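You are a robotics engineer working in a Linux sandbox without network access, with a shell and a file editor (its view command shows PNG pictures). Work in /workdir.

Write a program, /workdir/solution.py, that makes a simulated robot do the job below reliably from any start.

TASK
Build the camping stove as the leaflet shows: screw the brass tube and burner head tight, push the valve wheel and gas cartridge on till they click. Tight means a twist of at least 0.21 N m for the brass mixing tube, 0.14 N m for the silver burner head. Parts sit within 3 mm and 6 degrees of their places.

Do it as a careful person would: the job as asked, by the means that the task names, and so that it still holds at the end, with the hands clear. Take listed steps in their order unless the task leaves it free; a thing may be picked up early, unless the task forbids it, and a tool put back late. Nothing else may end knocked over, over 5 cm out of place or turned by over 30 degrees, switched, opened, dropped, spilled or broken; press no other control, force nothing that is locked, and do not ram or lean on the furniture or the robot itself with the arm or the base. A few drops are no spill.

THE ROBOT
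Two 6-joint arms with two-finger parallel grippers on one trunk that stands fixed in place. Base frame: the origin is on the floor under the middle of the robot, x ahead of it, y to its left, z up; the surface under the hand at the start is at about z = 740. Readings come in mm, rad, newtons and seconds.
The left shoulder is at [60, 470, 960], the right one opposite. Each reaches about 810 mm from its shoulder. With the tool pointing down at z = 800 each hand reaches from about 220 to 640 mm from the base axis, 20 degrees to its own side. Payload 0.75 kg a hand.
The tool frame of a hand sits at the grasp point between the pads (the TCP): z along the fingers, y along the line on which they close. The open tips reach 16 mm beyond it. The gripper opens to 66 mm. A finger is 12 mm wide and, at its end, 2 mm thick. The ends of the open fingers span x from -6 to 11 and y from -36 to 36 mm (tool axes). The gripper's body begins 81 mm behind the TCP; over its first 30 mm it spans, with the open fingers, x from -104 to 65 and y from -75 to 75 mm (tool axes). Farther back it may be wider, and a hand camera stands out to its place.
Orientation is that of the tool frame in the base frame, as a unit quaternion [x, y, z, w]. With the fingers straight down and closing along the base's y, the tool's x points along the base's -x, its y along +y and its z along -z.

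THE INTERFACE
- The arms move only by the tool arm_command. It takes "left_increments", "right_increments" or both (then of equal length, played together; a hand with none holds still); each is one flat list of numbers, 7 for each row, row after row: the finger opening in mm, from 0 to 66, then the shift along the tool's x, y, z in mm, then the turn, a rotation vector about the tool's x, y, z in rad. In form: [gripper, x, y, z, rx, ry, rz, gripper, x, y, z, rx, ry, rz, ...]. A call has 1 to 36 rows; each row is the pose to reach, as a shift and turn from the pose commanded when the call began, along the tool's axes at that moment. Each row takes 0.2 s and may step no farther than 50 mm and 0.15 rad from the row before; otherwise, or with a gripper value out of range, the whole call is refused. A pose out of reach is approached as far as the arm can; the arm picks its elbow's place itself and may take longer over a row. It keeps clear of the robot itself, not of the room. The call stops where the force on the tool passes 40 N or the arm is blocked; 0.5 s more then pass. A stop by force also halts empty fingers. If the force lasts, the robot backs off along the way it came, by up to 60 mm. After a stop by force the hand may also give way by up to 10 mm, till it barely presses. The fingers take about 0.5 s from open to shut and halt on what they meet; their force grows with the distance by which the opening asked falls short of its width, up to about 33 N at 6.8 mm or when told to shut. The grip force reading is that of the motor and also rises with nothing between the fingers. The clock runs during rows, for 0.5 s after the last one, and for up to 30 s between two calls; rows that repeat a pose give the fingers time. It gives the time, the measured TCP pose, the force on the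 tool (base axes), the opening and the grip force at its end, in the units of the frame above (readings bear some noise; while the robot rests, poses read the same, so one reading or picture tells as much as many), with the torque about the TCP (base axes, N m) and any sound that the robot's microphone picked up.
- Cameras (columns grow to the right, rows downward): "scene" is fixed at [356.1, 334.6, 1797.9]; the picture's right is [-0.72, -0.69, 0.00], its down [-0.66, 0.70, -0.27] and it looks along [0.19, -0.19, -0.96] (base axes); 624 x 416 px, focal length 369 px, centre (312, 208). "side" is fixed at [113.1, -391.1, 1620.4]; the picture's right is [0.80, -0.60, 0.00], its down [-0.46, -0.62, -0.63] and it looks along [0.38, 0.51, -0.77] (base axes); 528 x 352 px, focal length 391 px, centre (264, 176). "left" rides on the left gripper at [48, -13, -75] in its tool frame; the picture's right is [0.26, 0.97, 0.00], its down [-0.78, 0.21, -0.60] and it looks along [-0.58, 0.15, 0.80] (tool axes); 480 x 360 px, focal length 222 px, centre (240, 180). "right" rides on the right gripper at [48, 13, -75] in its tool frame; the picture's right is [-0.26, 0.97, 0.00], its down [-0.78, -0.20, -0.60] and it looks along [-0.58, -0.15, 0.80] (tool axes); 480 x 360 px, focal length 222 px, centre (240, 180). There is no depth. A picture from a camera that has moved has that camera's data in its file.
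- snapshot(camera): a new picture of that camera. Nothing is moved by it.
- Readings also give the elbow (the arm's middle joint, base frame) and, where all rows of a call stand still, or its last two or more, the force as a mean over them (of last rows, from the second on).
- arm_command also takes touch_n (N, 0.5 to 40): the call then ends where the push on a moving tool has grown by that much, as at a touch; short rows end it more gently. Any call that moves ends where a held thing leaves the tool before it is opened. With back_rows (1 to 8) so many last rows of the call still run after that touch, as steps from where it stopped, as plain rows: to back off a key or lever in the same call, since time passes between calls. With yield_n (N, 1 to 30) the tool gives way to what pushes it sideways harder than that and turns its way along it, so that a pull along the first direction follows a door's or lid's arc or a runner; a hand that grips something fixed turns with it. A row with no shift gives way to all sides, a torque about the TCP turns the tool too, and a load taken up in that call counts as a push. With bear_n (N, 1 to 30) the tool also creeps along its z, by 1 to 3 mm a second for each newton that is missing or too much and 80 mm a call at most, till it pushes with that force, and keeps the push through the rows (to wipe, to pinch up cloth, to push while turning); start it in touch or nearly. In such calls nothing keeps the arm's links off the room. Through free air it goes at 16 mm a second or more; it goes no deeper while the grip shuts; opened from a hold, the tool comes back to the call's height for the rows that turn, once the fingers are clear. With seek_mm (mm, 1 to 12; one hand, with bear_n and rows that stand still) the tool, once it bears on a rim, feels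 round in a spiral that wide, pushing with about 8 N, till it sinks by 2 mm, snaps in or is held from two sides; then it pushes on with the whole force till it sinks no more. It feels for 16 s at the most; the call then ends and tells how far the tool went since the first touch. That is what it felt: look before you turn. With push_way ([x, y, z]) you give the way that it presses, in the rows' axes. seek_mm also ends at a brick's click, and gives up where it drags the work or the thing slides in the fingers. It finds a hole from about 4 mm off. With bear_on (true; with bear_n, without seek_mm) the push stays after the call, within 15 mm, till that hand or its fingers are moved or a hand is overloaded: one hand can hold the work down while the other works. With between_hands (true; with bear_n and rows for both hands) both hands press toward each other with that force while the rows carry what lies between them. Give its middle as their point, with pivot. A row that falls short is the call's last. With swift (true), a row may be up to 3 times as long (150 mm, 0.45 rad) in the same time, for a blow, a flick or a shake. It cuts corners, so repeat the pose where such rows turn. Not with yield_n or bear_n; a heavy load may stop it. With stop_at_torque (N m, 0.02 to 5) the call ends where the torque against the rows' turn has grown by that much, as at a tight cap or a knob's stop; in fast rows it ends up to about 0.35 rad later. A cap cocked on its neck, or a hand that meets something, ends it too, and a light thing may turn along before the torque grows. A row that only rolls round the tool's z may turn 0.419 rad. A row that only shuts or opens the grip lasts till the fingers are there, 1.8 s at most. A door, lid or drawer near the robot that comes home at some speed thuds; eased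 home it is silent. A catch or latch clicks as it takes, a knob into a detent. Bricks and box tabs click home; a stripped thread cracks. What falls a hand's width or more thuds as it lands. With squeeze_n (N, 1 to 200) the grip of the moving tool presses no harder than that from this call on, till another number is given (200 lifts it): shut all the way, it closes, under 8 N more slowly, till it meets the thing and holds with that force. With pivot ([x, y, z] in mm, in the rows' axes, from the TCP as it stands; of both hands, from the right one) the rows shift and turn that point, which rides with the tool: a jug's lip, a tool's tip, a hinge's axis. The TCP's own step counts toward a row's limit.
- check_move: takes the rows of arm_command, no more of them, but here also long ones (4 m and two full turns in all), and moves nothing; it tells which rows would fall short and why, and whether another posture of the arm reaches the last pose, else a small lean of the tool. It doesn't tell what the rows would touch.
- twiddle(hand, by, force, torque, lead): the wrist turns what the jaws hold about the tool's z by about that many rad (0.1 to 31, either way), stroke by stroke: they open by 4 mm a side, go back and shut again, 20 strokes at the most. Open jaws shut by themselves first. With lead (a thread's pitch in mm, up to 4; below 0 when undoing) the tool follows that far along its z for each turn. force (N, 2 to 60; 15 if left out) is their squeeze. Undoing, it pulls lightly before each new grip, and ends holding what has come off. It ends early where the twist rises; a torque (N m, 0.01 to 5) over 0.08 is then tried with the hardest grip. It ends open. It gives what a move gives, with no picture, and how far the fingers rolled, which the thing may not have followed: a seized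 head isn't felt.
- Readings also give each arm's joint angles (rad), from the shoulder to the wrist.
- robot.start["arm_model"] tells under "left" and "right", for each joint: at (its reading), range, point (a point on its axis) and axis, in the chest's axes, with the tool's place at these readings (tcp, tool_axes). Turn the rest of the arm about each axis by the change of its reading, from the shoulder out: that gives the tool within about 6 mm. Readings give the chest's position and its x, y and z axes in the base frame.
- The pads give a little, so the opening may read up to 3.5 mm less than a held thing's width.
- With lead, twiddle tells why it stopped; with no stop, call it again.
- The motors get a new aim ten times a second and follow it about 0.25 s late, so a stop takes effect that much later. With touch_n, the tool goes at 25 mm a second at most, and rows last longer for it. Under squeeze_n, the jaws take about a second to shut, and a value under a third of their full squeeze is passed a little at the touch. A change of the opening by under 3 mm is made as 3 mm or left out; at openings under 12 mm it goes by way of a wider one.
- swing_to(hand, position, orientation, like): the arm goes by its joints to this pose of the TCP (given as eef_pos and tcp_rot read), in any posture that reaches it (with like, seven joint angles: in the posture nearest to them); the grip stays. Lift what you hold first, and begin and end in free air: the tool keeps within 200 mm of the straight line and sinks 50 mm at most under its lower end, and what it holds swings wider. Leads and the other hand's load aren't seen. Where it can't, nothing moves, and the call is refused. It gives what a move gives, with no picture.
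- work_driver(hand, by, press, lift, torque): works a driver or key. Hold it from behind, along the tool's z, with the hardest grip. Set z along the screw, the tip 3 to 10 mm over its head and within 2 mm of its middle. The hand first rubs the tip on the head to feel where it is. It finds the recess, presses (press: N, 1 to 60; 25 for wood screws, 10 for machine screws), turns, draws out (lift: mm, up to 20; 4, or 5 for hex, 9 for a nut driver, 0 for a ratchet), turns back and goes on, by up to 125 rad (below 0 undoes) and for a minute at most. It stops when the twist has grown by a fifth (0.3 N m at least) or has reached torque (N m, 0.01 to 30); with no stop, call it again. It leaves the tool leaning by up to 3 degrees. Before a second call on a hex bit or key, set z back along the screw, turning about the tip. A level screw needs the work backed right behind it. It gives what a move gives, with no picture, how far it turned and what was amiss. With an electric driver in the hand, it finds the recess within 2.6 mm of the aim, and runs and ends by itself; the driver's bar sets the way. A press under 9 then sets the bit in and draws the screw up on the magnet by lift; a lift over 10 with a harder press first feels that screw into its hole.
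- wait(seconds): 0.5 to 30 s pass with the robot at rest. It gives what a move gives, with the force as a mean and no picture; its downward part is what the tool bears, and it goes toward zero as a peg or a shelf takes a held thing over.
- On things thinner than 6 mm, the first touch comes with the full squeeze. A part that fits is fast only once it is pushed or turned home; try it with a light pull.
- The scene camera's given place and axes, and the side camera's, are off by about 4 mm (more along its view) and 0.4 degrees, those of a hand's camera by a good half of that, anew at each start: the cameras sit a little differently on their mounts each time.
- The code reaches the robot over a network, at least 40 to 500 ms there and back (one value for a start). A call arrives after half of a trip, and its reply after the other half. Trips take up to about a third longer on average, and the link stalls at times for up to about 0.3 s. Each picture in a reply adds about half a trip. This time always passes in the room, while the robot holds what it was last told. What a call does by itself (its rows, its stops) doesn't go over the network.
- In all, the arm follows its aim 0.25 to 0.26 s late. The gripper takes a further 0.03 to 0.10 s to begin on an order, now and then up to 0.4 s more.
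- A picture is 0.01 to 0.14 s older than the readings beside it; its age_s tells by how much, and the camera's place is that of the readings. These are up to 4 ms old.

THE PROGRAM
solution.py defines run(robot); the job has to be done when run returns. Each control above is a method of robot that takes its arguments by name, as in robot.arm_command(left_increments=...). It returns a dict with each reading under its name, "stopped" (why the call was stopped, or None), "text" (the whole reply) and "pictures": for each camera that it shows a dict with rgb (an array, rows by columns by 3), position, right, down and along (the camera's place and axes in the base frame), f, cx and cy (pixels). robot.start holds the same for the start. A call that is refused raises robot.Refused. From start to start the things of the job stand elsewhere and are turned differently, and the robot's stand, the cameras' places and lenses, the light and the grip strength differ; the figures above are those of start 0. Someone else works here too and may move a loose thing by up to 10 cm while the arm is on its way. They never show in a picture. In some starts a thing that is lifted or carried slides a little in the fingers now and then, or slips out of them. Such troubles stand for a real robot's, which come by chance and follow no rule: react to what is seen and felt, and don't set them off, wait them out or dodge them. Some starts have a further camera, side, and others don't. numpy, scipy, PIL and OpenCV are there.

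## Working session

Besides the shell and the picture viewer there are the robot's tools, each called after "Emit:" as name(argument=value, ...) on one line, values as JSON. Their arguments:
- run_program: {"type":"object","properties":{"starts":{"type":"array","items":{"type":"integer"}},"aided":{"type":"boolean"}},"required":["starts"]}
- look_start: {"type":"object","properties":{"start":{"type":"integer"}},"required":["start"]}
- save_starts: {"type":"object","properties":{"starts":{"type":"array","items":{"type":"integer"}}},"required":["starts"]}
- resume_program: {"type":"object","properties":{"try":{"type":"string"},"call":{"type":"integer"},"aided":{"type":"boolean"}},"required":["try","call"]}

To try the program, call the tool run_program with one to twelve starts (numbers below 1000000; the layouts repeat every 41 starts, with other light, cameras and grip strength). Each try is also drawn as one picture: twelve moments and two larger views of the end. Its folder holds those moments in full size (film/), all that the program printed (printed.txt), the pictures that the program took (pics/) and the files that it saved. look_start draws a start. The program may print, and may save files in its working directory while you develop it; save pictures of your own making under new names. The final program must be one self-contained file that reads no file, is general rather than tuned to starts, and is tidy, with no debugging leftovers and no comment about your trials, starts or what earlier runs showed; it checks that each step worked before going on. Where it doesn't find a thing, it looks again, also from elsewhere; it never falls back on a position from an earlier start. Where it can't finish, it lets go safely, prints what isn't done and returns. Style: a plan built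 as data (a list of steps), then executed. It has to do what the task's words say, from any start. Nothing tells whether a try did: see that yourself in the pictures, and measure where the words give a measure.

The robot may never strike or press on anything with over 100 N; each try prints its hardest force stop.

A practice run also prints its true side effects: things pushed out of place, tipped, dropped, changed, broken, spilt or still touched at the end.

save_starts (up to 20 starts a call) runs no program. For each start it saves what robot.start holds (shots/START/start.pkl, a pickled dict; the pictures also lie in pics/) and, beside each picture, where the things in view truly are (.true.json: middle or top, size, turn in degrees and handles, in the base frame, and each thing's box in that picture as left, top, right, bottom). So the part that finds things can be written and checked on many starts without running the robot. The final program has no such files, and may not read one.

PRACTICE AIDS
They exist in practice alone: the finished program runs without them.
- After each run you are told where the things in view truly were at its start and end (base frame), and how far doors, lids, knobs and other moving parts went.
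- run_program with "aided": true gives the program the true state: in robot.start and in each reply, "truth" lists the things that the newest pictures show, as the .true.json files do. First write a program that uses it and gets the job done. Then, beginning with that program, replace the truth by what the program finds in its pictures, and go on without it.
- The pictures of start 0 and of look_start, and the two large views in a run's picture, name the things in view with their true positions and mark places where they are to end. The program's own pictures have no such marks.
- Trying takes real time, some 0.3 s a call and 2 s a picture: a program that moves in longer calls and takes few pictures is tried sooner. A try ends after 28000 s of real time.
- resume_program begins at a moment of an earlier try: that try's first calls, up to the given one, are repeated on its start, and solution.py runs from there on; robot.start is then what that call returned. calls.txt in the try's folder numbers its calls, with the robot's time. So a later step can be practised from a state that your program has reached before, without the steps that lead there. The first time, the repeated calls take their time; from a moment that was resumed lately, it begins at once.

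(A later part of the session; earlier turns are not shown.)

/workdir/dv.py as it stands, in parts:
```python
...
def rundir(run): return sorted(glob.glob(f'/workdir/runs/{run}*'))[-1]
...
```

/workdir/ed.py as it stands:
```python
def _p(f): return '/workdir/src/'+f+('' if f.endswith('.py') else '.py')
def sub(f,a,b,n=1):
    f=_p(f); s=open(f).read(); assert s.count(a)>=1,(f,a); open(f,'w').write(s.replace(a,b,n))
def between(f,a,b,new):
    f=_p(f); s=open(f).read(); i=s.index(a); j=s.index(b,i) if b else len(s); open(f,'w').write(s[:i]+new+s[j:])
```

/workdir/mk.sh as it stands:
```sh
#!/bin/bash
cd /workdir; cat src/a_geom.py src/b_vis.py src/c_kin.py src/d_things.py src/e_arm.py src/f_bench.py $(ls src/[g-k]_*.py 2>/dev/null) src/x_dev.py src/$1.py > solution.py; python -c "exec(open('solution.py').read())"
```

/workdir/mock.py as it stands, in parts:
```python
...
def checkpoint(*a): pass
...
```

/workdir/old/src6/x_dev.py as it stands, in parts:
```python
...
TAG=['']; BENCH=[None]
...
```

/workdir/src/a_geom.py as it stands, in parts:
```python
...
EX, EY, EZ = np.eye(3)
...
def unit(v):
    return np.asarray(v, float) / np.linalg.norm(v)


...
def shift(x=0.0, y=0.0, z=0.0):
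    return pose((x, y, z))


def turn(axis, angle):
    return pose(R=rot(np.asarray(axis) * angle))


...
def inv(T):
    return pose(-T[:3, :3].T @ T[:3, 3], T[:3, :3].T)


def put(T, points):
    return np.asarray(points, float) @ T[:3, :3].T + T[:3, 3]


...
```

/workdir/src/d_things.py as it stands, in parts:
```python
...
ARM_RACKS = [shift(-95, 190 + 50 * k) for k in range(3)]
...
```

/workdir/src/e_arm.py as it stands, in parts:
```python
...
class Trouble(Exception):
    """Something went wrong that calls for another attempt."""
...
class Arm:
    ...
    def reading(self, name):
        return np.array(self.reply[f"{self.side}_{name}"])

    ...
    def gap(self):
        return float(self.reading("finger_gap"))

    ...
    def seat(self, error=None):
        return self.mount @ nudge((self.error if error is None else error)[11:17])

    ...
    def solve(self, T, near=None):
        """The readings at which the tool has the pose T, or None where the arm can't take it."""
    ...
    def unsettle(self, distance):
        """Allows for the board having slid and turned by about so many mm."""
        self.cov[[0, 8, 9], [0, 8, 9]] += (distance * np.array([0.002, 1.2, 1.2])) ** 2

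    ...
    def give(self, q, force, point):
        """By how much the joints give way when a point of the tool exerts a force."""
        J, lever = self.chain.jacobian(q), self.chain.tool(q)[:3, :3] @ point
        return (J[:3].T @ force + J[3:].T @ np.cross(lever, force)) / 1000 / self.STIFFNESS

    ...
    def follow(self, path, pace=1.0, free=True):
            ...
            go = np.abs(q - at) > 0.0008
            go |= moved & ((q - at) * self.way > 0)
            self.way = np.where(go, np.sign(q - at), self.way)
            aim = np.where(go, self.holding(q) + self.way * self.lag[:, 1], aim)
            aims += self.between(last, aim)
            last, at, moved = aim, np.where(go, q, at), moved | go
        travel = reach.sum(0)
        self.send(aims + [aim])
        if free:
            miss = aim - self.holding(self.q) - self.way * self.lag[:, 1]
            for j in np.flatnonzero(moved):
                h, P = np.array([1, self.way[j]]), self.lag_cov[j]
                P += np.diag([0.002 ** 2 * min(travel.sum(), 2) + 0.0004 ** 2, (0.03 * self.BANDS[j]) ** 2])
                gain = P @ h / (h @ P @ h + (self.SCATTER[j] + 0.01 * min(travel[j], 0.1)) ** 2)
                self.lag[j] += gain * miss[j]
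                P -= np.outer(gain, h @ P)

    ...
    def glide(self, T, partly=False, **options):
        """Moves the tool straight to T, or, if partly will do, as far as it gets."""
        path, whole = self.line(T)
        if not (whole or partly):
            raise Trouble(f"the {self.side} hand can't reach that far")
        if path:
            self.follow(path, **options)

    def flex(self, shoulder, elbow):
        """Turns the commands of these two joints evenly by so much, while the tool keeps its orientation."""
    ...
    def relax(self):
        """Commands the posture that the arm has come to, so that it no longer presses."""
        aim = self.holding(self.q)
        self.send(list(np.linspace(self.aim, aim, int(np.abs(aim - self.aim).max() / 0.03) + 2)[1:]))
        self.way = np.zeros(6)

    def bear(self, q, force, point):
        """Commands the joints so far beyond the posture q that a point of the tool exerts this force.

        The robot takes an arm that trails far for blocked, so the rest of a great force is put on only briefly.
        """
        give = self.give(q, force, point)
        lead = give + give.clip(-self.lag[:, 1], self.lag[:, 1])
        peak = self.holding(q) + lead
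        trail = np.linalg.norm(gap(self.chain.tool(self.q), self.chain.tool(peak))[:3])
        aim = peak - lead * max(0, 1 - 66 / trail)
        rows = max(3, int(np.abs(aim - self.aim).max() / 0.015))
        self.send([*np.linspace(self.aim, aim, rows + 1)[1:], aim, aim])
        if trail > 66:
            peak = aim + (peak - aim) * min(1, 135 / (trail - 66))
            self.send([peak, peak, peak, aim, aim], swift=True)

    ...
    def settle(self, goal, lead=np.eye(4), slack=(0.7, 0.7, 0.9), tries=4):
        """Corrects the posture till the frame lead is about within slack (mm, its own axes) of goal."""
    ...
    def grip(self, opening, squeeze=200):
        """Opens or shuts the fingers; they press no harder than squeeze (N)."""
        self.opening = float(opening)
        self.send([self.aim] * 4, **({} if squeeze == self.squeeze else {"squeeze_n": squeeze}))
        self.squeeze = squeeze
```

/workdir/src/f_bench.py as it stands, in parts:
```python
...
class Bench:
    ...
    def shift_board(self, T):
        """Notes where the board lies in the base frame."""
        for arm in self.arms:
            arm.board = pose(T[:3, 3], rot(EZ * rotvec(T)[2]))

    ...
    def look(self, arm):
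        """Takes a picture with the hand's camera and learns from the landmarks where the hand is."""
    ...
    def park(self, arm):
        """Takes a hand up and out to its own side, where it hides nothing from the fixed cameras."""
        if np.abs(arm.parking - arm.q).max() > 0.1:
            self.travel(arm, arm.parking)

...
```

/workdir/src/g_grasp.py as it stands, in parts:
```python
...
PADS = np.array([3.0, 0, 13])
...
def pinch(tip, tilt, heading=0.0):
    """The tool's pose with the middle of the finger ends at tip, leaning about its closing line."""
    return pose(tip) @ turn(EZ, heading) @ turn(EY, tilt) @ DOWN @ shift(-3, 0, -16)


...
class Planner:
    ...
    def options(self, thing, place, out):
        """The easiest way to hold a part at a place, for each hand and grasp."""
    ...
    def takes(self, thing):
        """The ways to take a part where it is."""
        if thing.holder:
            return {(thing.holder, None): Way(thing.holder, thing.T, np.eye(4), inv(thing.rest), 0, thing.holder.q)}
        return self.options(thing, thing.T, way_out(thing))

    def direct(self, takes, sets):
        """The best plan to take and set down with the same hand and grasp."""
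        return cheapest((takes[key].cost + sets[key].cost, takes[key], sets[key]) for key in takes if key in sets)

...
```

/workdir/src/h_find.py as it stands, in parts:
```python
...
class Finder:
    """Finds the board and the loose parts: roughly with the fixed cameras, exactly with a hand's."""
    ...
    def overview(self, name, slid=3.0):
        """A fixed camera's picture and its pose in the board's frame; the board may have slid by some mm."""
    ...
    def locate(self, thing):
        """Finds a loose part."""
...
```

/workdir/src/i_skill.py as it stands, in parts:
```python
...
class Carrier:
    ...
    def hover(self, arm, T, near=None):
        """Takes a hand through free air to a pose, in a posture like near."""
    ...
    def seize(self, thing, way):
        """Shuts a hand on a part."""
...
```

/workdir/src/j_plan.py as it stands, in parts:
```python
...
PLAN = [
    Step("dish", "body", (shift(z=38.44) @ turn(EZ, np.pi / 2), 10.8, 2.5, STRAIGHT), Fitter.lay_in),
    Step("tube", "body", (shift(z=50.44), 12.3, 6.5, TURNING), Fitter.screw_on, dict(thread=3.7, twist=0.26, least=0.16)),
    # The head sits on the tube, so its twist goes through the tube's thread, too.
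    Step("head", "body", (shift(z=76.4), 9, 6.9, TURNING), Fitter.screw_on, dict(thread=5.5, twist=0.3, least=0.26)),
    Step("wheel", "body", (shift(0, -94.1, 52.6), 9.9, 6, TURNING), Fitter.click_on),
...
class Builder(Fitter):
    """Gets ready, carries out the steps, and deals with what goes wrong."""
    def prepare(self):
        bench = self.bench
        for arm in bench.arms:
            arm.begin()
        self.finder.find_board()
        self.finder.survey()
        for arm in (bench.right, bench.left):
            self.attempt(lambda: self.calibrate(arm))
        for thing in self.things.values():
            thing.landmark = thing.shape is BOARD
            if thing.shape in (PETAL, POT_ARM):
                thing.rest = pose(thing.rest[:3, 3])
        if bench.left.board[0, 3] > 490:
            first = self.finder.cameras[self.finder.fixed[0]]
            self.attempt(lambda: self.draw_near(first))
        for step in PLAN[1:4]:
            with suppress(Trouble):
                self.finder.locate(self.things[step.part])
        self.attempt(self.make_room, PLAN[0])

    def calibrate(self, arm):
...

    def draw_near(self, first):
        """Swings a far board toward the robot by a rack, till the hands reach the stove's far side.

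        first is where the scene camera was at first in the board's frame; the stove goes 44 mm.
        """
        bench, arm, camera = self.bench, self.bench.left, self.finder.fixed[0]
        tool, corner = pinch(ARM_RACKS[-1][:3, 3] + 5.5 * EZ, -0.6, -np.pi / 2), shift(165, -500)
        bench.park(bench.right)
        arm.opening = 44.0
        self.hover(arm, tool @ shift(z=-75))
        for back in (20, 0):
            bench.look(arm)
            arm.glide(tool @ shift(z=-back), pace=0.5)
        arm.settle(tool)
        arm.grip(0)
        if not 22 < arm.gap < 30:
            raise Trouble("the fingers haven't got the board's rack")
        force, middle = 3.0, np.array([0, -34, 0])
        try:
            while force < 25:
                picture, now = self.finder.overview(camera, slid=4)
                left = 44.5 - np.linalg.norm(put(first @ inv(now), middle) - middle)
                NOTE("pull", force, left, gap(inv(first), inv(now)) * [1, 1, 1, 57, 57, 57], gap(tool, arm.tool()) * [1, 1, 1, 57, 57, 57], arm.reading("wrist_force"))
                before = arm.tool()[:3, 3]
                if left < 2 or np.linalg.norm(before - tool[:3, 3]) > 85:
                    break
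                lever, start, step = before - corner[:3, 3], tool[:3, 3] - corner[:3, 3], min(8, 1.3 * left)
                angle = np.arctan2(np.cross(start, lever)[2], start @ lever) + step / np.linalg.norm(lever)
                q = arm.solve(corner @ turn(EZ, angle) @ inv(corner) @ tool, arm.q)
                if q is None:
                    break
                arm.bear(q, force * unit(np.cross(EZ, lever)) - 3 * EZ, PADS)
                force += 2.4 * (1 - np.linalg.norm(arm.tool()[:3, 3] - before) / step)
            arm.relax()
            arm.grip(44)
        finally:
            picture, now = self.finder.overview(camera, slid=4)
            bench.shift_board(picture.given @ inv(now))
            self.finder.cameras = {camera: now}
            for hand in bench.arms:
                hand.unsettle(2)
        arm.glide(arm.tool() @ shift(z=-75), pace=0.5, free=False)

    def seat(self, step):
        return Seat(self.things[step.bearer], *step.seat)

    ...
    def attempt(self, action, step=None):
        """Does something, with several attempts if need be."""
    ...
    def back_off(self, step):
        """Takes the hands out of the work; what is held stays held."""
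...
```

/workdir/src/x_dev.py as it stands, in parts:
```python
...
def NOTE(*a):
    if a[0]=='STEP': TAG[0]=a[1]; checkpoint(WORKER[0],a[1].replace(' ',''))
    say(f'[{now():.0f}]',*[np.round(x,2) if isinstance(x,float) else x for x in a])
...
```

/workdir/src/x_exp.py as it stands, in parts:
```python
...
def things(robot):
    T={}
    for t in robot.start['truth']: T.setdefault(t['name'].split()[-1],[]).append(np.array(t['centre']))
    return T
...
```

```bash
cd /workdir; cat src/g_grasp.py
```

```text
# ---------------------------------------------------------------- choosing hands and grasps
LIFT = np.array([0, 0, 22.0])
PADS = np.array([3.0, 0, 13])
LYING = spread(1.0, 1.0, 0.2, 0.2, 0.2, 1.0)
RACKED = carried(spread(0.5, 0.3, 0.2, 4, 0.5, 1.0), shift(z=-4))


def pinch(tip, tilt, heading=0.0):
    """The tool's pose with the middle of the finger ends at tip, leaning about its closing line."""
    return pose(tip) @ turn(EZ, heading) @ turn(EY, tilt) @ DOWN @ shift(-3, 0, -16)


class Sort:
    """A sort of part: its width in the fingers, the opening and the room (mm) to take it with, its grasps as
    (tool pose in the part, cost), how many of its turns look alike, and the poses in which it may lie about.
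    """

    def __init__(self, width, opening, room, grasps, turns, rests=(np.eye(4),), doubt=LYING):
        self.width, self.opening, self.room, self.rests, self.doubt = width, opening, room, rests, doubt
        self.flat = width < 6
        self.least_room = 1 if self.flat else -3  # at a pinch, a finger may brush past something
        self.grasps = sorted(grasps, key=lambda grasp: grasp[1])
        self.turns = [turn(EZ, 2 * np.pi * k / turns) for k in range(turns)]


def swivels(T, angles):
    return [turn(EZ, angle * DEG) @ T for angle in angles]


def round_grasps(middle, least, headings=(0.0,)):
    """Grasps across an upright round part: the pads at height middle, the ends above least."""
    grasps = []
    for tilt in np.arange(-50, 51, 10) * DEG:
        height = max(middle - 8 * np.cos(tilt), least + 6 * abs(np.sin(tilt)))
        for heading in headings:
            tip = rot(EZ * heading) @ [-5 * np.sin(tilt), 0, height]
            grasps.append((pinch(tip, tilt, heading), 6 * tilt ** 2))
    return grasps


def plate_grasps(points, tilts):
    """Grasps of a plate by its faces, with the pads at these (x, z, cost)."""
    return [(pinch((x - 6 * np.sin(tilt), 0, z - 6 * np.cos(tilt)), tilt), cost + 1.5 * tilt ** 2)
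            for x, z, cost in points for tilt in np.array(tilts) * DEG]


def blind(grasp):
    """Whether the fingers hide a plate's foot from the hand's camera in this grasp."""
    foot = put(inv(grasp), [(-8, 0, 0), (8, 0, 0)]) - [48, 0, -75]
    return (np.abs(foot[:, 0] / foot[:, 2] + 0.17) > 0.22).all()


def cartridge_grasps():
    """Grasps across the cartridge; the tool lies at right angles to it or leans along it."""
    return [(shift(z=z) @ turn(EY, np.pi / 2 + tilt) @ shift(z=-beyond) @ pinch((0, 0, 0), 0),
             ((z - 100) / 25) ** 2 + 2 * tilt ** 2 + (14 - beyond) / 4)
            for z in (100, 120, 140) for tilt in np.arange(-45, 46, 15) * DEG for beyond in (14, 9, 5, 3)]


def pot_arm_grasps():
    grasps = plate_grasps([(0, 48, 0), (0, 32, 1), (0, 61, 2)], range(-80, 81, 10))
    return grasps + [(turn(EZ, np.pi) @ G, cost) for G, cost in grasps]


def petal_grasps():
    points = [(0, 38, 0), (0, 48, 1), (15, 41, 2), (-15, 41, 2), (12, 28, 2), (-12, 28, 2)]
    return plate_grasps(points, range(-90, 91, 10))


SORTS = {
    DISH: Sort(54.1, 66, 3, round_grasps(9, 5.6, (0.0, np.pi)), 3, swivels(np.eye(4), range(0, 120, 5))),
    TUBE: Sort(19.6, 40, 4, round_grasps(16, 6.5), 24),
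    HEAD: Sort(42.2, 60, 1.5, round_grasps(6, 2.4, (0.0, 7.5 * DEG)), 24),
    WHEEL: Sort(25, 42, 2.5, round_grasps(11, 3.5), 24),
    POT_ARM: Sort(3, 22, 6, pot_arm_grasps(), 1, doubt=RACKED),
    PETAL: Sort(2, 20, 6, petal_grasps(), 2, doubt=RACKED),
    CARTRIDGE: Sort(65, 66, 4, cartridge_grasps(), 36, swivels(shift(0, 92, 32.5) @ turn(EX, np.pi / 2), range(0, 360, 5)),
                    spread(1, 1, 2, 0.5, 0.5, 0.01)),
}


def way_out(thing):
    """The shift that takes a part clear of what it stands on or in."""
    return LIFT[2] * thing.T[:3, 2] if SORTS[thing.shape].flat and thing.T[2, 2] > 0.8 else LIFT


class Way:
    """How a hand holds a part at some place: which of its like turns, the grasp and the posture."""

    def __init__(self, arm, place, turn, grasp, cost, q):
        self.arm, self.turn, self.grasp, self.cost, self.q = arm, turn, grasp, cost, q
        self.T, self.lean = place @ turn, np.eye(4)


def easiest(ways):
    """The least cost of the ways in a dict."""
    return min((way.cost for way in ways.values()), default=np.inf)


def cheapest(plans):
    """The best of some plans (cost, way, way)."""
    return min(plans, key=lambda plan: plan[0], default=(np.inf, None, None))


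class Planner:
    """Finds the hands, grasps and postures in which a part can be taken, passed on and set down."""

    def __init__(self, bench):
        self.bench = bench
        self.awkward = []  # (arm, posture) that couldn't be got to
        self.blocked = []  # (spot, radius) of the board on which no part is to be stood

    def strain(self, arm, q):
        """The cost of a posture: it grows toward the ends of the arm's reach and of its joints."""
        if q is None:
            return np.inf
        stretch = arm.chain.stretch(arm.chain.tool(q))
        room = np.minimum(q - arm.chain.low, arm.chain.high - q)[[1, 3, 4, 5]].min()
        failures = sum(hand is arm and np.abs(q - bad).max() < 0.3 for hand, bad in self.awkward)
        return (max(0, stretch - 575) / 15) ** 2 + (max(0, 0.5 - room) / 0.3) ** 2 + (max(0, 0.5 - abs(q[4])) / 0.3) ** 2 \
            + (max(0, 90 - arm.chain.elbow_room(q)) / 35) ** 2 + 0.03 * q[5] ** 2 + 0.2 * q[3] ** 2 + 2 * failures

    def way(self, arm, thing, place, turns, grasp, out, back=45):
        """The easiest way to hold a part at a place, in one of these turns, or None.

        out is the shift (board axes) that takes the part clear; the open hand leaves backward.
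        """
        sort, bench = SORTS[thing.shape], self.bench
        ignore = thing, bench.other(arm)
        postures = [(S, arm.solve(place @ S @ grasp)) for S in turns]
        ways = [Way(arm, place, S, grasp, self.strain(arm, q), q) for S, q in postures if q is not None]
        best = None
        for way in sorted(ways, key=lambda way: way.cost):
            if best and way.cost >= best.cost:
                break
            tool = way.T @ grasp
            stops = [(tool @ shift(z=-far), sort.opening) for far in range(0, back + 1, 15)]
            stops += [(pose(out * share) @ tool, sort.width) for share in (1, 0.5) if out.any()]
            room = sort.room
            for T, opening in stops:
                q = arm.solve(T, way.q)
                inside = q is not None and np.abs(q - way.q).max() < 0.7 and arm.chain.elbow_room(q) > 20
                room = bench.clearance(arm, q, opening, ignore=ignore, limit=room) if inside else -np.inf
                if room < sort.least_room:
                    break
            else:
                way.cost += 4 * (1 - max(room, 1) / sort.room) ** 2 + (room < 1) * (25 - 4 * room)
                best = way if not best or way.cost < best.cost else best
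        return best

    def options(self, thing, place, out):
        """The easiest way to hold a part at a place, for each hand and grasp."""
        sort, ways = SORTS[thing.shape], {}
        for arm, (k, (grasp, cost)) in itertools.product(self.bench.arms, enumerate(sort.grasps)):
            way = self.way(arm, thing, place, sort.turns, grasp, out)
            if way:
                way.cost += cost / 2
                ways[arm, k] = way
        return ways

    def carries(self, thing, place, out):
        """The way to bring a held part to a place, if there is one; a plate may come leaning a little."""
        key, ways = (thing.holder, None), []
        for angle in (0, 2.5, -2.5) if SORTS[thing.shape].flat else (0,):
            lean = turn(EY, angle * DEG)
            way = self.way(thing.holder, thing, place @ lean, SORTS[thing.shape].turns, inv(thing.rest), out)
            if way:
                way.cost, way.lean = way.cost + abs(angle) / 3, lean
                ways.append(way)
        return {key: min(ways, key=lambda way: way.cost)} if ways else {}

    def takes(self, thing):
        """The ways to take a part where it is."""
        if thing.holder:
            return {(thing.holder, None): Way(thing.holder, thing.T, np.eye(4), inv(thing.rest), 0, thing.holder.q)}
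        return self.options(thing, thing.T, way_out(thing))

    def direct(self, takes, sets):
        """The best plan to take and set down with the same hand and grasp."""
        return cheapest((takes[key].cost + sets[key].cost, takes[key], sets[key]) for key in takes if key in sets)

    @property
    def spots(self):
        """Spots of the board, those first that are near both shoulders."""
        return sorted((np.array([x, y, 0.0]) for x in range(-135, 136, 10) for y in range(-450, 120, 10)),
                      key=lambda spot: max(arm.distance(spot) for arm in self.bench.arms))

    def free_spots(self, thing):
        """Poses in which a part has room to stand on the board."""
        others = [other for other in self.bench.things.values() if other is not thing and other.shape not in (TABLE, BOARD)]
        given = []
        for spot in self.spots:
            if all(np.linalg.norm(spot - other) > radius for other, radius in given + self.blocked) \
                    and apart(thing.shape, pose(spot + EZ), RACKS, np.eye(4), 10) >= 10 \
                    and all(apart(thing.shape, pose(spot), other.shape, other.T, 12) >= 12 for other in others):
                given.append((spot, 25))
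                yield pose(spot) @ turn(EZ, len(given) * 25 * DEG)

    def halt(self, thing, takes, sets):
        """The best plan to stand a part on the board on its way: (cost, way to take it, way to stand it)."""
        plans = []
        for T in self.free_spots(thing):
            there = self.options(thing, T, LIFT)
            held = self.carries(thing, T, LIFT) if thing.holder else there
            cost, take, set_down = self.direct(takes, held)
            plans.append((cost + self.direct(there, sets)[0], take, set_down))
            if len(plans) >= (5 if cheapest(plans)[0] < 8 else 15):
                break
        return cheapest(plans)

    def meeting(self, thing, takes, sets):
        """The best plan to pass a part on in the air: (cost, way to take it, the two hands' ways there)."""
        sort, plans = SORTS[thing.shape], []
        # If a held part needs a new grasp, the other hand may keep it meanwhile.
        spare = [Way(self.bench.other(thing.holder), thing.T, np.eye(4), grasp, 8 + cost, None)
                 for grasp, cost in sort.grasps if thing.holder]
        pairs = sorted(((a, b) for a in takes.values() for b in [*sets.values(), *spare] if a.arm is not b.arm),
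                       key=lambda pair: pair[0].cost + pair[1].cost)
        stages = [(0, 0, sort.width, sort.width)] + [(one, two, *openings) for far in (0, 20) for one, two, openings in (
            (0, far, (sort.width, sort.opening)), (far, 0, (sort.opening, sort.width)))]
        roomy = ((a, b, S) for a, b in pairs for S in sort.turns
                 if np.linalg.norm(put(a.grasp, PADS) - put(S @ b.grasp, PADS)) > 17
                 and all(apart(hand_shape(round(first), 30), a.grasp @ shift(z=-one),
                               hand_shape(round(second)), S @ b.grasp @ shift(z=-two), 6) >= 6
                         for one, two, first, second in stages))
        for a, b, S in itertools.islice(roomy, 10):
            for heading, tilt in itertools.product(range(0, 360, 20), range(-60, 61, 20)):
                T = inv(a.arm.board) @ shift(370, 0, 950) @ turn(EZ, heading * DEG) @ turn(EY, tilt * DEG)
                ways = [Way(way.arm, T, U, way.grasp, 0, way.arm.solve(T @ U @ way.grasp))
                        for way, U in ((a, np.eye(4)), (b, S))]
                cost = a.cost + b.cost
                for way in ways:
                    along = (way.T @ way.grasp)[:3, 2]
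                    cost += self.strain(way.arm, way.q) + 3 * max(0, along[2] + 0.4)
                    cost += 3 * max(0, along[1] * np.sign(way.arm.chain.shoulder[1]) + 0.3)
                plans.append((cost, a, ways))
        return cheapest(plans)

    def stroke(self, thing):
        """The best plan to turn a round part: (cost, way at the start of a stroke, angle of the stroke)."""
        sort, plans = SORTS[thing.shape], []
        place, step = pose(thing.T[:3, 3]), 2 * np.pi / len(sort.turns)
        for arm, (grasp, cost) in itertools.product(self.bench.arms, sort.grasps):
            if cheapest(plans)[0] < cost + 2:
                continue
            ways = [self.way(arm, thing, place, [S], grasp, np.zeros(3), back=15) for S in sort.turns]
            for first, way in enumerate(ways):
                run = [way]
                while way and len(run) < 12:
                    after = ways[first - len(run)]
                    if not after or np.abs(after.q - run[-1].q).max() > 0.6:
                        break
                    run.append(after)
                    angle = step * (len(run) - 1)
                    plans.append((cost + 6 / angle + max(way.cost for way in run), run[0], angle))
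        return cheapest(plans)
```

```bash
cd /workdir; cat > t48.py <<'E'
from dv import *
for d in sorted(glob.glob('runs/046*')):
    L=pickle.load(open(d+'/log.pkl','rb'))
    Ts=[r['given']@r['fits'][0][1] for r in L[:40] if r['fits'][0][0]=='board' and r['rgb'].shape[1]==624]
    print(d[-3:],Ts[0][:3,3],gap(Ts[0],Ts[1])*[1,1,1,57,57,57], gap(Ts[1],Ts[-1])*[1,1,1,57,57,57],len(Ts))
E
OMP_NUM_THREADS=1 python t48.py
```

```text
618 [507.97 103.99 762.29] [-0.08 -0.13  0.39 -0.    0.05 -0.01] [-46.23 -13.29   0.2    0.01   0.02   5.21] 21
621 [564.05 203.12 750.91] [ 0.08 -0.01 -0.17 -0.    0.01 -0.  ] [-43.71 -13.08  -0.57  -0.02   0.02   5.09] 21
628 [550.39 199.68 748.37] [ 1.88  2.7  -8.29  0.6  -0.39  0.08] [-19.39  -1.6    0.19   0.01   0.02   2.1 ] 14
636 [559.06 143.12 749.8 ] [ 0.09 -0.02 -0.21 -0.01 -0.01  0.01] [-44.71 -13.    -0.93  -0.04   0.05   5.16] 22
639 [511.73 137.21 757.61] [-0.03 -0.02  0.11 -0.02  0.01 -0.  ] [-44.72 -12.32  -0.11  -0.02   0.01   5.03] 20
643 [456.05  92.44 747.97] [ 0.24 -0.04 -0.39  0.02  0.06  0.03] [-0.45  0.17 -0.04 -0.01  0.   -0.07] 7
647 [504.46 149.25 755.56] [ 0.08 -0.1   0.44 -0.05  0.01  0.02] [-45.29 -13.06  -0.05  -0.04  -0.02   5.08] 21
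649 [463.33 148.9  747.97] [ 0.01  0.04 -0.2   0.01 -0.03  0.  ] [-0.26  0.15  0.02 -0.01 -0.   -0.02] 7
650 [466.1  146.28 758.39] [-0.06 -0.02  0.17  0.    0.02  0.  ] [-0.48  0.17  0.   -0.01 -0.    0.03] 7
651 [559.79 200.7  761.25] [-0.44 -0.21  1.01 -0.09  0.   -0.1 ] [-28.19  -2.76   0.29   0.     0.02   2.9 ] 22
653 [452.83 146.42 748.77] [ 0.    0.04 -0.2  -0.01 -0.04 -0.  ] [-0.12  0.24  0.04 -0.01  0.   -0.02] 7
654 [561.31  43.32 754.44] [ 0.01  0.01 -0.05  0.   -0.    0.01] [-44.   -11.28  -0.6   -0.03   0.05   5.01] 22
```

```bash
cd /workdir; for s in 651 621 636 654; do d=$(ls -d runs/046*$s*); echo == $s; sed -n '/STEP cartridge/,/ try 0/p' $d/notes.txt | grep -E "flex|!!|pick|direct|TROUBLE|lifted" | sed 's/(the readings.*//; s/the force on the tool passed its limit//' | cut -c1-170 | head -24; done
```

```text
== 651
[2456] direct 6.94 stretch 523.78 tilt 75.0 lean 0.0
[2476] pick right cartridge gap 64.7 off [-0.39 -0.1  -0.02  0.01  0.12  0.04]
[2476] lifted 33.16 64.7
[2476] direct 0.18 stretch 524.02 tilt 75.12 lean 0.0
  !! call 960 arm_command t=2479.0 ['stopped in row 10 (right hand):  at 40 N 
[2479]   flex -0.18 -0.09 [4.4 2.8 0.9] [  98.13 -270.78   53.27] 582.19
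  !! call 961 arm_command t=2481.2 ['stopped in row 9 (right hand):  at 40 N 
[2481]   flex -0.17 -0.09 [-3.7 -1.8  1.4] [  89.97 -277.84   59.16] 584.88
  !! call 962 arm_command t=2483.7 ['stopped in row 10 (right hand):  at 40 N 
[2484]   flex -0.17 -0.08 [-4.2 -2.9  0.7] [  79.55 -285.55   67.12] 587.42
  !! call 963 arm_command t=2486.0 ['stopped in row 9 (right hand):  at 40 N 
[2486]   flex -0.17 -0.08 [ 3.9  2.8 -0.8] [  67.26 -294.03   69.27] 588.63
  !! call 964 arm_command t=2488.3 ['stopped in row 9 (right hand):  at 40 N 
[2488]   flex -0.17 -0.08 [ 1.9  1.9 -0.1] [  55.93 -302.1    75.57] 590.9
[2492]   flex -0.17 -0.08 [ 5.6  5.  -9.4] [  38.51 -314.69  171.7 ] 595.57
[2493]   flex 0.03 0.02 [5.2 3.4 0.7] [  44.39 -310.36  174.86] 595.63
[2497]   flex 0.01 0.21 [ 0.8 -0.1  1.1] [  43.8  -308.98  109.53] 580.09
[2500]   flex -0.12 -0.06 [  6.5   3.8 -10.4] [  29.37 -319.59  169.36] 584.57
[2501]   flex 0.03 0.02 [6.9 4.4 0.4] [  34.69 -315.86  169.91] 584.11
[2505]   flex 0.01 0.2 [1.1 0.5 1.6] [  31.53 -316.25  113.19] 566.13
[2508]   flex -0.12 -0.06 [ 7.5  5.3 -9.7] [  17.98 -326.74  167.81] 570.75
[2509]   flex 0.03 0.02 [6.5 4.  0.2] [  23.34 -322.66  169.69] 570.52
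[2513]   flex 0.01 0.2 [ 0.5 -0.1  1.6] [  16.13 -325.1   112.44] 548.31
== 621
[1816] direct 6.52 stretch 523.73 tilt 75.0 lean 0.0
[1838] pick right cartridge gap 64.7 off [-0.13 -1.12 -0.25 -0.15 -0.12  0.02]
[1838] lifted 34.25 64.7
[1838] direct 0.2 stretch 524.1 tilt 74.88 lean 0.0
  !! call 792 arm_command t=1840.0 ['stopped in row 10 (right hand):  at 40 N 
[1840]   flex -0.18 -0.09 [-12.9  -9.4   0.5] [  98.01 -271.27   54.01] 581.83
  !! call 793 arm_command t=1842.4 ['stopped in row 10 (right hand):  at 40 N 
[1842]   flex -0.17 -0.08 [6.3 3.8 0. ] [  88.22 -277.21   61.15] 584.55
[1846]   flex -0.17 -0.08 [  7.1   5.2 -10.9] [  76.29 -283.24  155.15] 591.1
[1847]   flex 0.03 0.02 [-0.6 -1.  -1.8] [  80.58 -280.21  156.61] 590.63
[1851]   flex 0.01 0.2 [4.3 2.3 0.9] [  76.91 -284.05   98.65] 574.08
[1854]   flex -0.12 -0.06 [  5.2   3.6 -10.2] [  66.32 -289.78  156.56] 579.16
[1855]   flex 0.03 0.02 [8.8 6.6 0.1] [  70.58 -286.56  157.7 ] 578.36
[1859]   flex 0.01 0.2 [2.4 2.1 1.9] [  62.72 -292.92   99.63] 557.22
[1861]   flex -0.12 -0.06 [  4.8   3.2 -10.9] [  52.79 -298.08  153.48] 562.73
[1863]   flex 0.03 0.02 [7.7 5.3 0. ] [  57.38 -294.92  156.25] 562.42
[1866]   flex 0.01 0.2 [3.1 2.4 1.1] [  45.42 -303.97   98.33] 536.54
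== 636
[2618] direct 4.02 stretch 521.34 tilt 75.0 lean 0.0
[2647] pick right cartridge gap 64.7 off [-0.21 -0.5  -0.41 -0.02 -0.09  0.09]
[2647] lifted 33.41 64.7
[2647] direct 0.11 stretch 521.04 tilt 74.91 lean 0.0
  !! call 947 arm_command t=2650.3 ['stopped in row 10 (right hand):  at 40 N 
[2650]   flex -0.18 -0.09 [-0.2  0.6  0.6] [  98.73 -251.73   52.34] 584.01
  !! call 948 arm_command t=2653.1 ['stopped in row 9 (right hand):  at 40 N 
[2653]   flex -0.17 -0.09 [-8.5 -4.7 -0.8] [  86.15 -259.31   55.36] 585.7
  !! call 949 arm_command t=2655.7 ['stopped in row 9 (right hand):  at 40 N 
[2656]   flex -0.17 -0.09 [ 9.4  6.5 -1.5] [  74.45 -266.14   57.58] 587.01
[2660]   flex -0.17 -0.09 [  7.1   4.7 -11.1] [  59.69 -275.05  157.84] 594.05
[2661]   flex 0.03 0.02 [10.6  6.  -1.1] [  64.6  -272.5   155.73] 593.54
[2666]   flex 0.01 0.2 [16.8  9.7 -3.7] [  60.72 -273.59   88.62] 577.89
[2669]   flex -0.13 -0.07 [ 8.5  4.5 -9.3] [  47.26 -280.59  169.99] 583.07
[2670]   flex 0.03 0.02 [10.1  6.7  0.2] [  52.64 -277.82  170.55] 582.69
[2676]   flex 0.01 0.24 [ 8.8  5.4 -0.9] [  43.7  -281.16   91.53] 557.41
[2679]   flex -0.13 -0.06 [  5.3   3.4 -11.1] [  31.01 -288.47  161.08] 563.44
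[2680]   flex 0.03 0.02 [7.  4.8 0.7] [  37.15 -285.37  163.04] 563.39
[2685]   flex 0.01 0.22 [4.4 4.3 0.9] [  24.24 -290.53   95.78] 535.14
== 654
[3302] direct 2.42 stretch 475.24 tilt 75.0 lean 0.0
[3328] pick right cartridge gap 64.3 off [ 0.6   0.15  0.22 -0.07  0.49  0.02]
[3328] lifted 33.35 64.3
[3328] direct 0.05 stretch 475.81 tilt 75.5 lean 0.0
[3331]   flex -0.18 -0.09 [  4.5   1.5 -10.8] [ 100.69 -245.91  132.73] 580.66
[3333]   flex 0.03 0.02 [ 1.  -0.4 -0.5] [ 106.89 -244.35  135.98] 580.8
[3336]   flex 0.01 0.19 [4.1 1.4 0.3] [  98.62 -246.09   78.78] 562.21
[3339]   flex -0.12 -0.06 [  2.9   1.  -10.8] [  86.32 -249.76  136.18] 567.22
[3341]   flex 0.03 0.02 [3.8 1.3 1.3] [  93.28 -247.85  139.53] 567.3
[3345]   flex 0.01 0.2 [2.2 0.4 1.9] [  81.58 -251.72   81.22] 544.14
```

```bash
cd /workdir; python - <<'E'
from dv import *
np.set_printoptions(precision=3)
for run,t0,t1 in (('046_start651',2472,2498),('046_start654',3325,3334)):
  S=pickle.load(open(rundir(run)+'/sent.pkl','rb'))
  for s in S:
    if t0<=s['t']<=t1: print(f"{s['t']:.1f}",s['side'][0],'q',np.round(s['q'],3),'aim-q',np.round((s['aim']-s['q'])*1e3).astype(int),'hold-q',np.round((s['hold']-s['q'])*1e3).astype(int),np.round(s['F']),np.round(s['M'],1),'STOP' if s['stop'] else '')
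E
d=$(ls -d runs/046*651*); grep -A1 "call 960" $d/notes.txt | cut -c1-600; grep -n "rail" -i src/d_things.py; sed -n 45,58p src/d_things.py
```

```text
2472.6 r q [ 0.625  1.054  0.866 -0.18   0.513 -0.949] aim-q [ -3  -5 -24   3   6  -8] hold-q [ -1 -19 -12   3  -4  -6] [-10.  -7.   4.] [-0.1 -0.   0. ] 
2475.0 r q [ 0.624  1.093  0.808 -0.175  0.532 -0.956] aim-q [ -3  -4 -25   8   6 -13] hold-q [ -1 -18 -14   2  -2  -6] [-17. -12.   4.] [ 0.1 -0.3  0.1] 
2476.4 r q [ 0.625  1.097  0.799 -0.176  0.539 -0.956] aim-q [ -3  -9 -16   9  -1 -13] hold-q [ -1 -17 -16   4  -1  -8] [7. 4. 6.] [-0.2  0.3 -0.2] 
2479.0 r q [ 0.621  1.082  0.757 -0.138  0.686 -1.009] aim-q [   0 -169  -62   19  114  -20] hold-q [ -1 -26 -22   4  -5  -4] [4. 3. 1.] [-0.2  0.3 -0. ] STOP
2481.2 r q [ 0.62   1.073  0.724 -0.122  0.805 -1.019] aim-q [   0 -189  -74   17  132  -37] hold-q [ -1 -25 -22   4  -4  -5] [-4. -2.  1.] [-0.2  0.2 -0. ] STOP
2483.7 r q [ 0.62   1.062  0.691 -0.112  0.932 -1.038] aim-q [  -1 -184  -73   14  121  -20] hold-q [ -1 -25 -21   4  -4  -5] [-4. -3.  1.] [-0.2  0.2  0. ] STOP
2486.0 r q [ 0.62   1.055  0.674 -0.106  1.041 -1.052] aim-q [  -1 -183  -88   12  134  -20] hold-q [ -1 -25 -21   4  -3  -6] [ 4.  3. -1.] [-0.2  0.2 -0.1] STOP
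2488.3 r q [ 0.621  1.052  0.641 -0.103  1.156 -1.065] aim-q [  -1 -190  -73   11  132  -19] hold-q [ -1 -25 -21   4  -3  -6] [ 2.  2. -0.] [-0.2  0.3 -0. ] STOP
2491.7 r q [ 0.62   0.923  0.565 -0.098  1.401 -1.089] aim-q [  0 -61 -28   6   1  -7] hold-q [ -1 -23 -21   4  -3  -6] [ 6.  5. -9.] [ 0.  -0.2 -0. ] 
2492.9 r q [ 0.62   0.921  0.564 -0.098  1.364 -1.089] aim-q [ -1 -30 -12   5  -7  -3] hold-q [ -1 -24 -21   4  -3  -6] [5. 3. 1.] [-0.3  0.2 -0. ] 
2497.1 r q [ 0.62   0.922  0.782 -0.101  1.139 -1.068] aim-q [ -1 -21 -16   1  -4  -1] hold-q [ -1 -23 -21   4  -3  -6] [ 1. -0.  1.] [-0.1  0.3 -0. ] 
3325.1 r q [ 0.401  1.032  0.845  0.187  0.877 -1.323] aim-q [  1  -5 -18  -9   4  10] hold-q [  0 -13 -16  -1   4   4] [-14.  -6.   2.] [ 0.1 -0.1 -0. ] 
3326.1 r q [ 0.401  1.032  0.844  0.175  0.878 -1.311] aim-q [  0  -6 -18   2   4   0] hold-q [  0 -13 -16  -2   4   5] [-8. -4.  3.] [-0.1 -0.1 -0. ] 
3327.8 r q [ 0.401  1.033  0.844  0.176  0.877 -1.312] aim-q [  1  -6 -17   1   5   1] hold-q [  0 -13 -16  -1   4   4] [-9. -4.  2.] [-0.1 -0.2 -0. ] 
3331.4 r q [ 0.398  0.892  0.775  0.152  1.133 -1.265] aim-q [  3 -42 -37  -2  10   4] hold-q [  0 -20 -21   1   2   5] [  4.   2. -11.] [ 0.2 -0.2 -0. ] 
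3332.7 r q [ 0.398  0.892  0.773  0.152  1.1   -1.267] aim-q [  3 -12 -20   1  -3  -1] hold-q [  0 -21 -21   1   2   5] [ 1. -0. -0.] [-0.1  0.2  0. ] 
  !! call 960 arm_command t=2479.0 ['stopped in row 10 (right hand): the force on the tool passed its limit at 40 N (the readings are from after the stop); the commanded pose is now the measured one']
[2479]   flex -0.18 -0.09 [4.4 2.8 0.9] [  98.13 -270.78   53.27] 582.19
44:    """What is fixed on the board: the stove's nest, the cartridge's rails and the racks."""
118:    """The fingers with the rail, motors and cameras behind them, the latter grown by a margin."""
    shape = Shape(2.5)
    shape.loop(oblong(66.7, 66.7, 12.45)).loop(oblong(66.7, 66.7, 0)).loop(oblong(56.5, 56.5, 12.45))
    wall = Shape().block(*[oblong(66.7, 5.1, z) + [0, 61.6, 0] for z in (0, 12.45)])
    for k in range(4):
        shape.add(wall, turn(EZ, k * np.pi / 2))
    for x in (93, 137):
        shape.block(*[oblong(3, 55.5, z) + [x, -245, 0] for z in (0, 6)])
    for racks, x, y, z in ((PETAL_RACKS, 14.56, 6.44, 10.36), (ARM_RACKS, 13.66, 7.0, 11.3)):
        for T in racks:
            shape.add(Shape().box((-x, x), (-y, y), (0, z)), T)
    return shape


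def body_shape():
```

```bash
cd /workdir; python - <<'E'
from ed import *
between('j_plan','    def draw_near(self, first):','    def seat(self, step):','''    def draw_near(self, first):
        """Swings a far board toward the robot by a rack, till the hands reach the stove's far side.

        first is where the scene camera was at first in the board's frame; the stove goes 44 mm.
        """
        bench, arm, camera = self.bench, self.bench.left, self.finder.fixed[0]
        tool, corner = pinch(ARM_RACKS[-1][:3, 3] + 6.8 * EZ, -0.6, -np.pi / 2), shift(165, -500)
        bench.park(bench.right)
        arm.opening = 44.0
        self.hover(arm, tool @ shift(z=-75))
        for back in (20, 0):
            if not bench.look(arm).located and back:
                arm.unsettle(3)
                raise Trouble("the board's racks aren't where they were")
            arm.glide(tool @ shift(z=-back), pace=0.5)
        arm.settle(tool)
        arm.grip(0)
        if not 22 < arm.gap < 30:
            raise Trouble("the fingers haven't got the board's rack")
        force, middle, was = 3.0, np.array([0, -34, 0]), self.finder.cameras[camera]
        try:
            for _ in range(40):
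                now = self.finder.overview(camera, slid=4)[1]
                left = 44.5 - np.linalg.norm(put(first @ inv(now), middle) - middle)
                NOTE("pull", force, left, gap(inv(first), inv(now))[[0, 1, 5]] * [1, 1, 57], gap(tool, arm.tool()) * [1, 1, 1, 57, 57, 57], arm.reading("wrist_force"), arm.tool()[2, 3] - tool[2, 3])
                before = arm.tool()[:3, 3]
                if left < 2 or force > 25 or np.linalg.norm(before - tool[:3, 3]) > 85:
                    break
                lever, start, step = before - corner[:3, 3], tool[:3, 3] - corner[:3, 3], min(8, 1.3 * left)
                angle = np.arctan2(np.cross(start, lever)[2], start @ lever) + step / np.linalg.norm(lever)
                q = arm.solve(corner @ turn(EZ, angle) @ inv(corner) @ tool, arm.q)
                if q is None:
                    break
                try:
                    arm.bear(q, force * unit(np.cross(EZ, lever)) - 3 * EZ, PADS, sliding=True)
                    force += 2.4 * (1 - np.linalg.norm(arm.tool()[:3, 3] - before) / step)
                except Stopped:
                    force *= 0.6
            arm.relax()
            arm.grip(44)
        finally:
            now = self.finder.overview(camera, slid=4)[1]
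            bench.shift_board(arm.board @ was @ inv(now))
            self.finder.cameras = {camera: now}
            for hand in bench.arms:
                hand.unsettle(2)
        arm.glide(arm.tool() @ shift(z=-75), pace=0.5, free=False)

''')
sub('j_plan','''            self.attempt(lambda: self.draw_near(first))
''','''            with suppress(Trouble):
                self.attempt(lambda: self.draw_near(first))
            self.back_off(None)
''')
sub('e_arm','def bear(self, q, force, point):','def bear(self, q, force, point, sliding=False):')
sub('e_arm','''        lead = give + give.clip(-self.lag[:, 1], self.lag[:, 1])
''','''        lead = give + (10 * (q - self.q) if sliding else give).clip(-self.lag[:, 1], self.lag[:, 1])
''')
sub('e_arm','''        if free:
            miss''','''        if free and np.linalg.norm(self.reading("wrist_force")) < 20:
            miss''')
E
cat > src/e21.py <<'E'
def main(robot):
    Builder.make_room=lambda s:None
    loc=Finder.locate; Finder.locate=lambda s,t:None
    W=Builder(robot); B=W.bench; W.prepare(); Finder.locate=loc
    step=PLAN[-1]; th=W.things['cartridge']; seat=W.seat(step); TAG[0]='cartridge'
    W.finder.locate(th)
    cost,take,way=W.planner.direct(W.planner.takes(th),W.planner.options(th,seat.T,seat.out))
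    W.seize(th,take); arm=take.arm
    checkpoint(W,'held')
    for k in range(8):
        q0=arm.q; arm.flex(-0.024,-0.012)
        NOTE('EXP',(arm.q-q0)*1e3,'aim-q',(arm.aim-arm.q)*1e3,arm.reading('wrist_force'),arm.reading('moment'),th.height)
E
./mk.sh e21; python - <<'E'
import pickle,glob,numpy as np
F=np.array([np.linalg.norm(s['F']) for d in glob.glob('/workdir/runs/046*') for s in pickle.load(open(d+'/sent.pkl','rb'))])
print(len(F),np.percentile(F,[25,50,75,90,95,99]))
E
```

```text
7410 [ 5.76996533  9.33488082 14.93996315 20.4374656  23.34223163 29.17556294]
```

Emit:
run_program(starts=[651,628])

```text
start 651: the program ran to its end; ended at 334 s after 121 calls; force stops 2, the hardest at 40 N; side effects: stove can is still touched; picture: runs/047_start651/film.png
truly, at the start (base frame, mm): black slotted dish middle [479.0, -278.0, 763.0], turned -70.0 degrees; steel pot arm middle [474.0, 489.0, 789.0], turned 0.0 degrees; steel pot arm middle [474.0, 439.0, 789.0], turned 0.0 degrees; steel pot arm middle [474.0, 389.0, 789.0], turned 0.0 degrees; gold wind petal middle [608.0, 524.0, 784.0], turned 0.0 degrees; gold wind petal middle [608.0, 484.0, 784.0], turned 0.0 degrees; gold wind petal middle [608.0, 444.0, 784.0], turned 0.0 degrees; gold wind petal middle [608.0, 404.0, 784.0], turned 0.0 degrees; gold wind petal middle [608.0, 364.0, 784.0], turned 0.0 degrees; gold wind petal middle [608.0, 324.0, 784.0], turned 0.0 degrees; brass mixing tube middle [604.0, -61.0, 772.0], turned 58.0 degrees; silver burner head middle [595.0, 16.0, 762.0], turned 38.0 degrees; black valve wheel middle [455.0, -58.0, 763.0], turned 113.0 degrees; blue gas cartridge middle [673.0, -33.0, 787.0], turned -180.0 degrees; orange stove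 body middle [558.0, 166.0, 786.0], turned -90.0 degrees; stove board middle [558.0, 140.0, 753.0], turned -90.0 degrees
truly, at the end (base frame, mm): black slotted dish middle [478.0, -296.0, 763.0], turned -65.0 degrees; steel pot arm middle [406.0, 469.0, 789.0], turned 5.0 degrees; steel pot arm middle [410.0, 419.0, 789.0], turned 5.0 degrees; steel pot arm middle [415.0, 369.0, 789.0], turned 5.0 degrees; gold wind petal middle [537.0, 512.0, 784.0], turned 5.0 degrees; gold wind petal middle [541.0, 472.0, 784.0], turned 5.0 degrees; gold wind petal middle [544.0, 433.0, 784.0], turned 5.0 degrees; gold wind petal middle [548.0, 393.0, 784.0], turned 5.0 degrees; gold wind petal middle [551.0, 353.0, 784.0], turned 5.0 degrees; gold wind petal middle [555.0, 313.0, 784.0], turned 5.0 degrees; brass mixing tube middle [584.0, -69.0, 772.0], turned 63.0 degrees; silver burner head middle [568.0, 7.0, 762.0], turned 42.0 degrees; black valve wheel middle [436.0, -78.0, 763.0], turned 118.0 degrees; blue gas cartridge middle [630.0, -51.0, 799.0], turned -150.0 degrees; stove board middle [520.0, 127.0, 753.0], turned -85.0 degrees; orange stove body middle [517.0, 153.0, 786.0], turned -85.0 degrees

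start 628: the program ran to its end; ended at 357 s after 120 calls; force stops 1, the hardest at 40 N; side effects: stove can is still touched; picture: runs/047_start628/film.png
truly, at the start (base frame, mm): black slotted dish middle [545.0, -223.0, 763.0], turned 14.0 degrees; steel pot arm middle [474.0, 489.0, 789.0], turned 0.0 degrees; steel pot arm middle [474.0, 439.0, 789.0], turned 0.0 degrees; steel pot arm middle [474.0, 389.0, 789.0], turned 0.0 degrees; gold wind petal middle [608.0, 524.0, 784.0], turned 0.0 degrees; gold wind petal middle [608.0, 484.0, 784.0], turned 0.0 degrees; gold wind petal middle [608.0, 444.0, 784.0], turned 0.0 degrees; gold wind petal middle [608.0, 404.0, 784.0], turned 0.0 degrees; gold wind petal middle [608.0, 364.0, 784.0], turned 0.0 degrees; gold wind petal middle [608.0, 324.0, 784.0], turned 0.0 degrees; brass mixing tube middle [499.0, 8.0, 772.0], turned -108.0 degrees; silver burner head middle [591.0, 41.0, 762.0], turned 178.0 degrees; black valve wheel middle [545.0, -77.0, 763.0], turned -97.0 degrees; blue gas cartridge middle [673.0, -33.0, 787.0], turned -180.0 degrees; orange stove body middle [558.0, 166.0, 786.0], turned -90.0 degrees; stove board middle [558.0, 140.0, 753.0], turned -90.0 degrees
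truly, at the end (base frame, mm): black slotted dish middle [539.0, -236.0, 763.0], turned 19.0 degrees; steel pot arm middle [404.0, 467.0, 789.0], turned 5.0 degrees; steel pot arm middle [408.0, 418.0, 789.0], turned 5.0 degrees; steel pot arm middle [413.0, 368.0, 789.0], turned 5.0 degrees; gold wind petal middle [535.0, 512.0, 784.0], turned 5.0 degrees; gold wind petal middle [538.0, 472.0, 784.0], turned 5.0 degrees; gold wind petal middle [542.0, 432.0, 784.0], turned 5.0 degrees; gold wind petal middle [545.0, 392.0, 784.0], turned 5.0 degrees; gold wind petal middle [549.0, 352.0, 784.0], turned 5.0 degrees; gold wind petal middle [553.0, 312.0, 784.0], turned 5.0 degrees; brass mixing tube middle [473.0, -10.0, 772.0], turned -103.0 degrees; silver burner head middle [561.0, 30.0, 762.0], turned -177.0 degrees; black valve wheel middle [526.0, -91.0, 763.0], turned -92.0 degrees; blue gas cartridge middle [636.0, -53.0, 804.0], turned -139.0 degrees; stove board middle [519.0, 126.0, 753.0], turned -85.0 degrees; stove leaflet middle [850.0, 63.0, 873.0], turned -88.0 degrees
```

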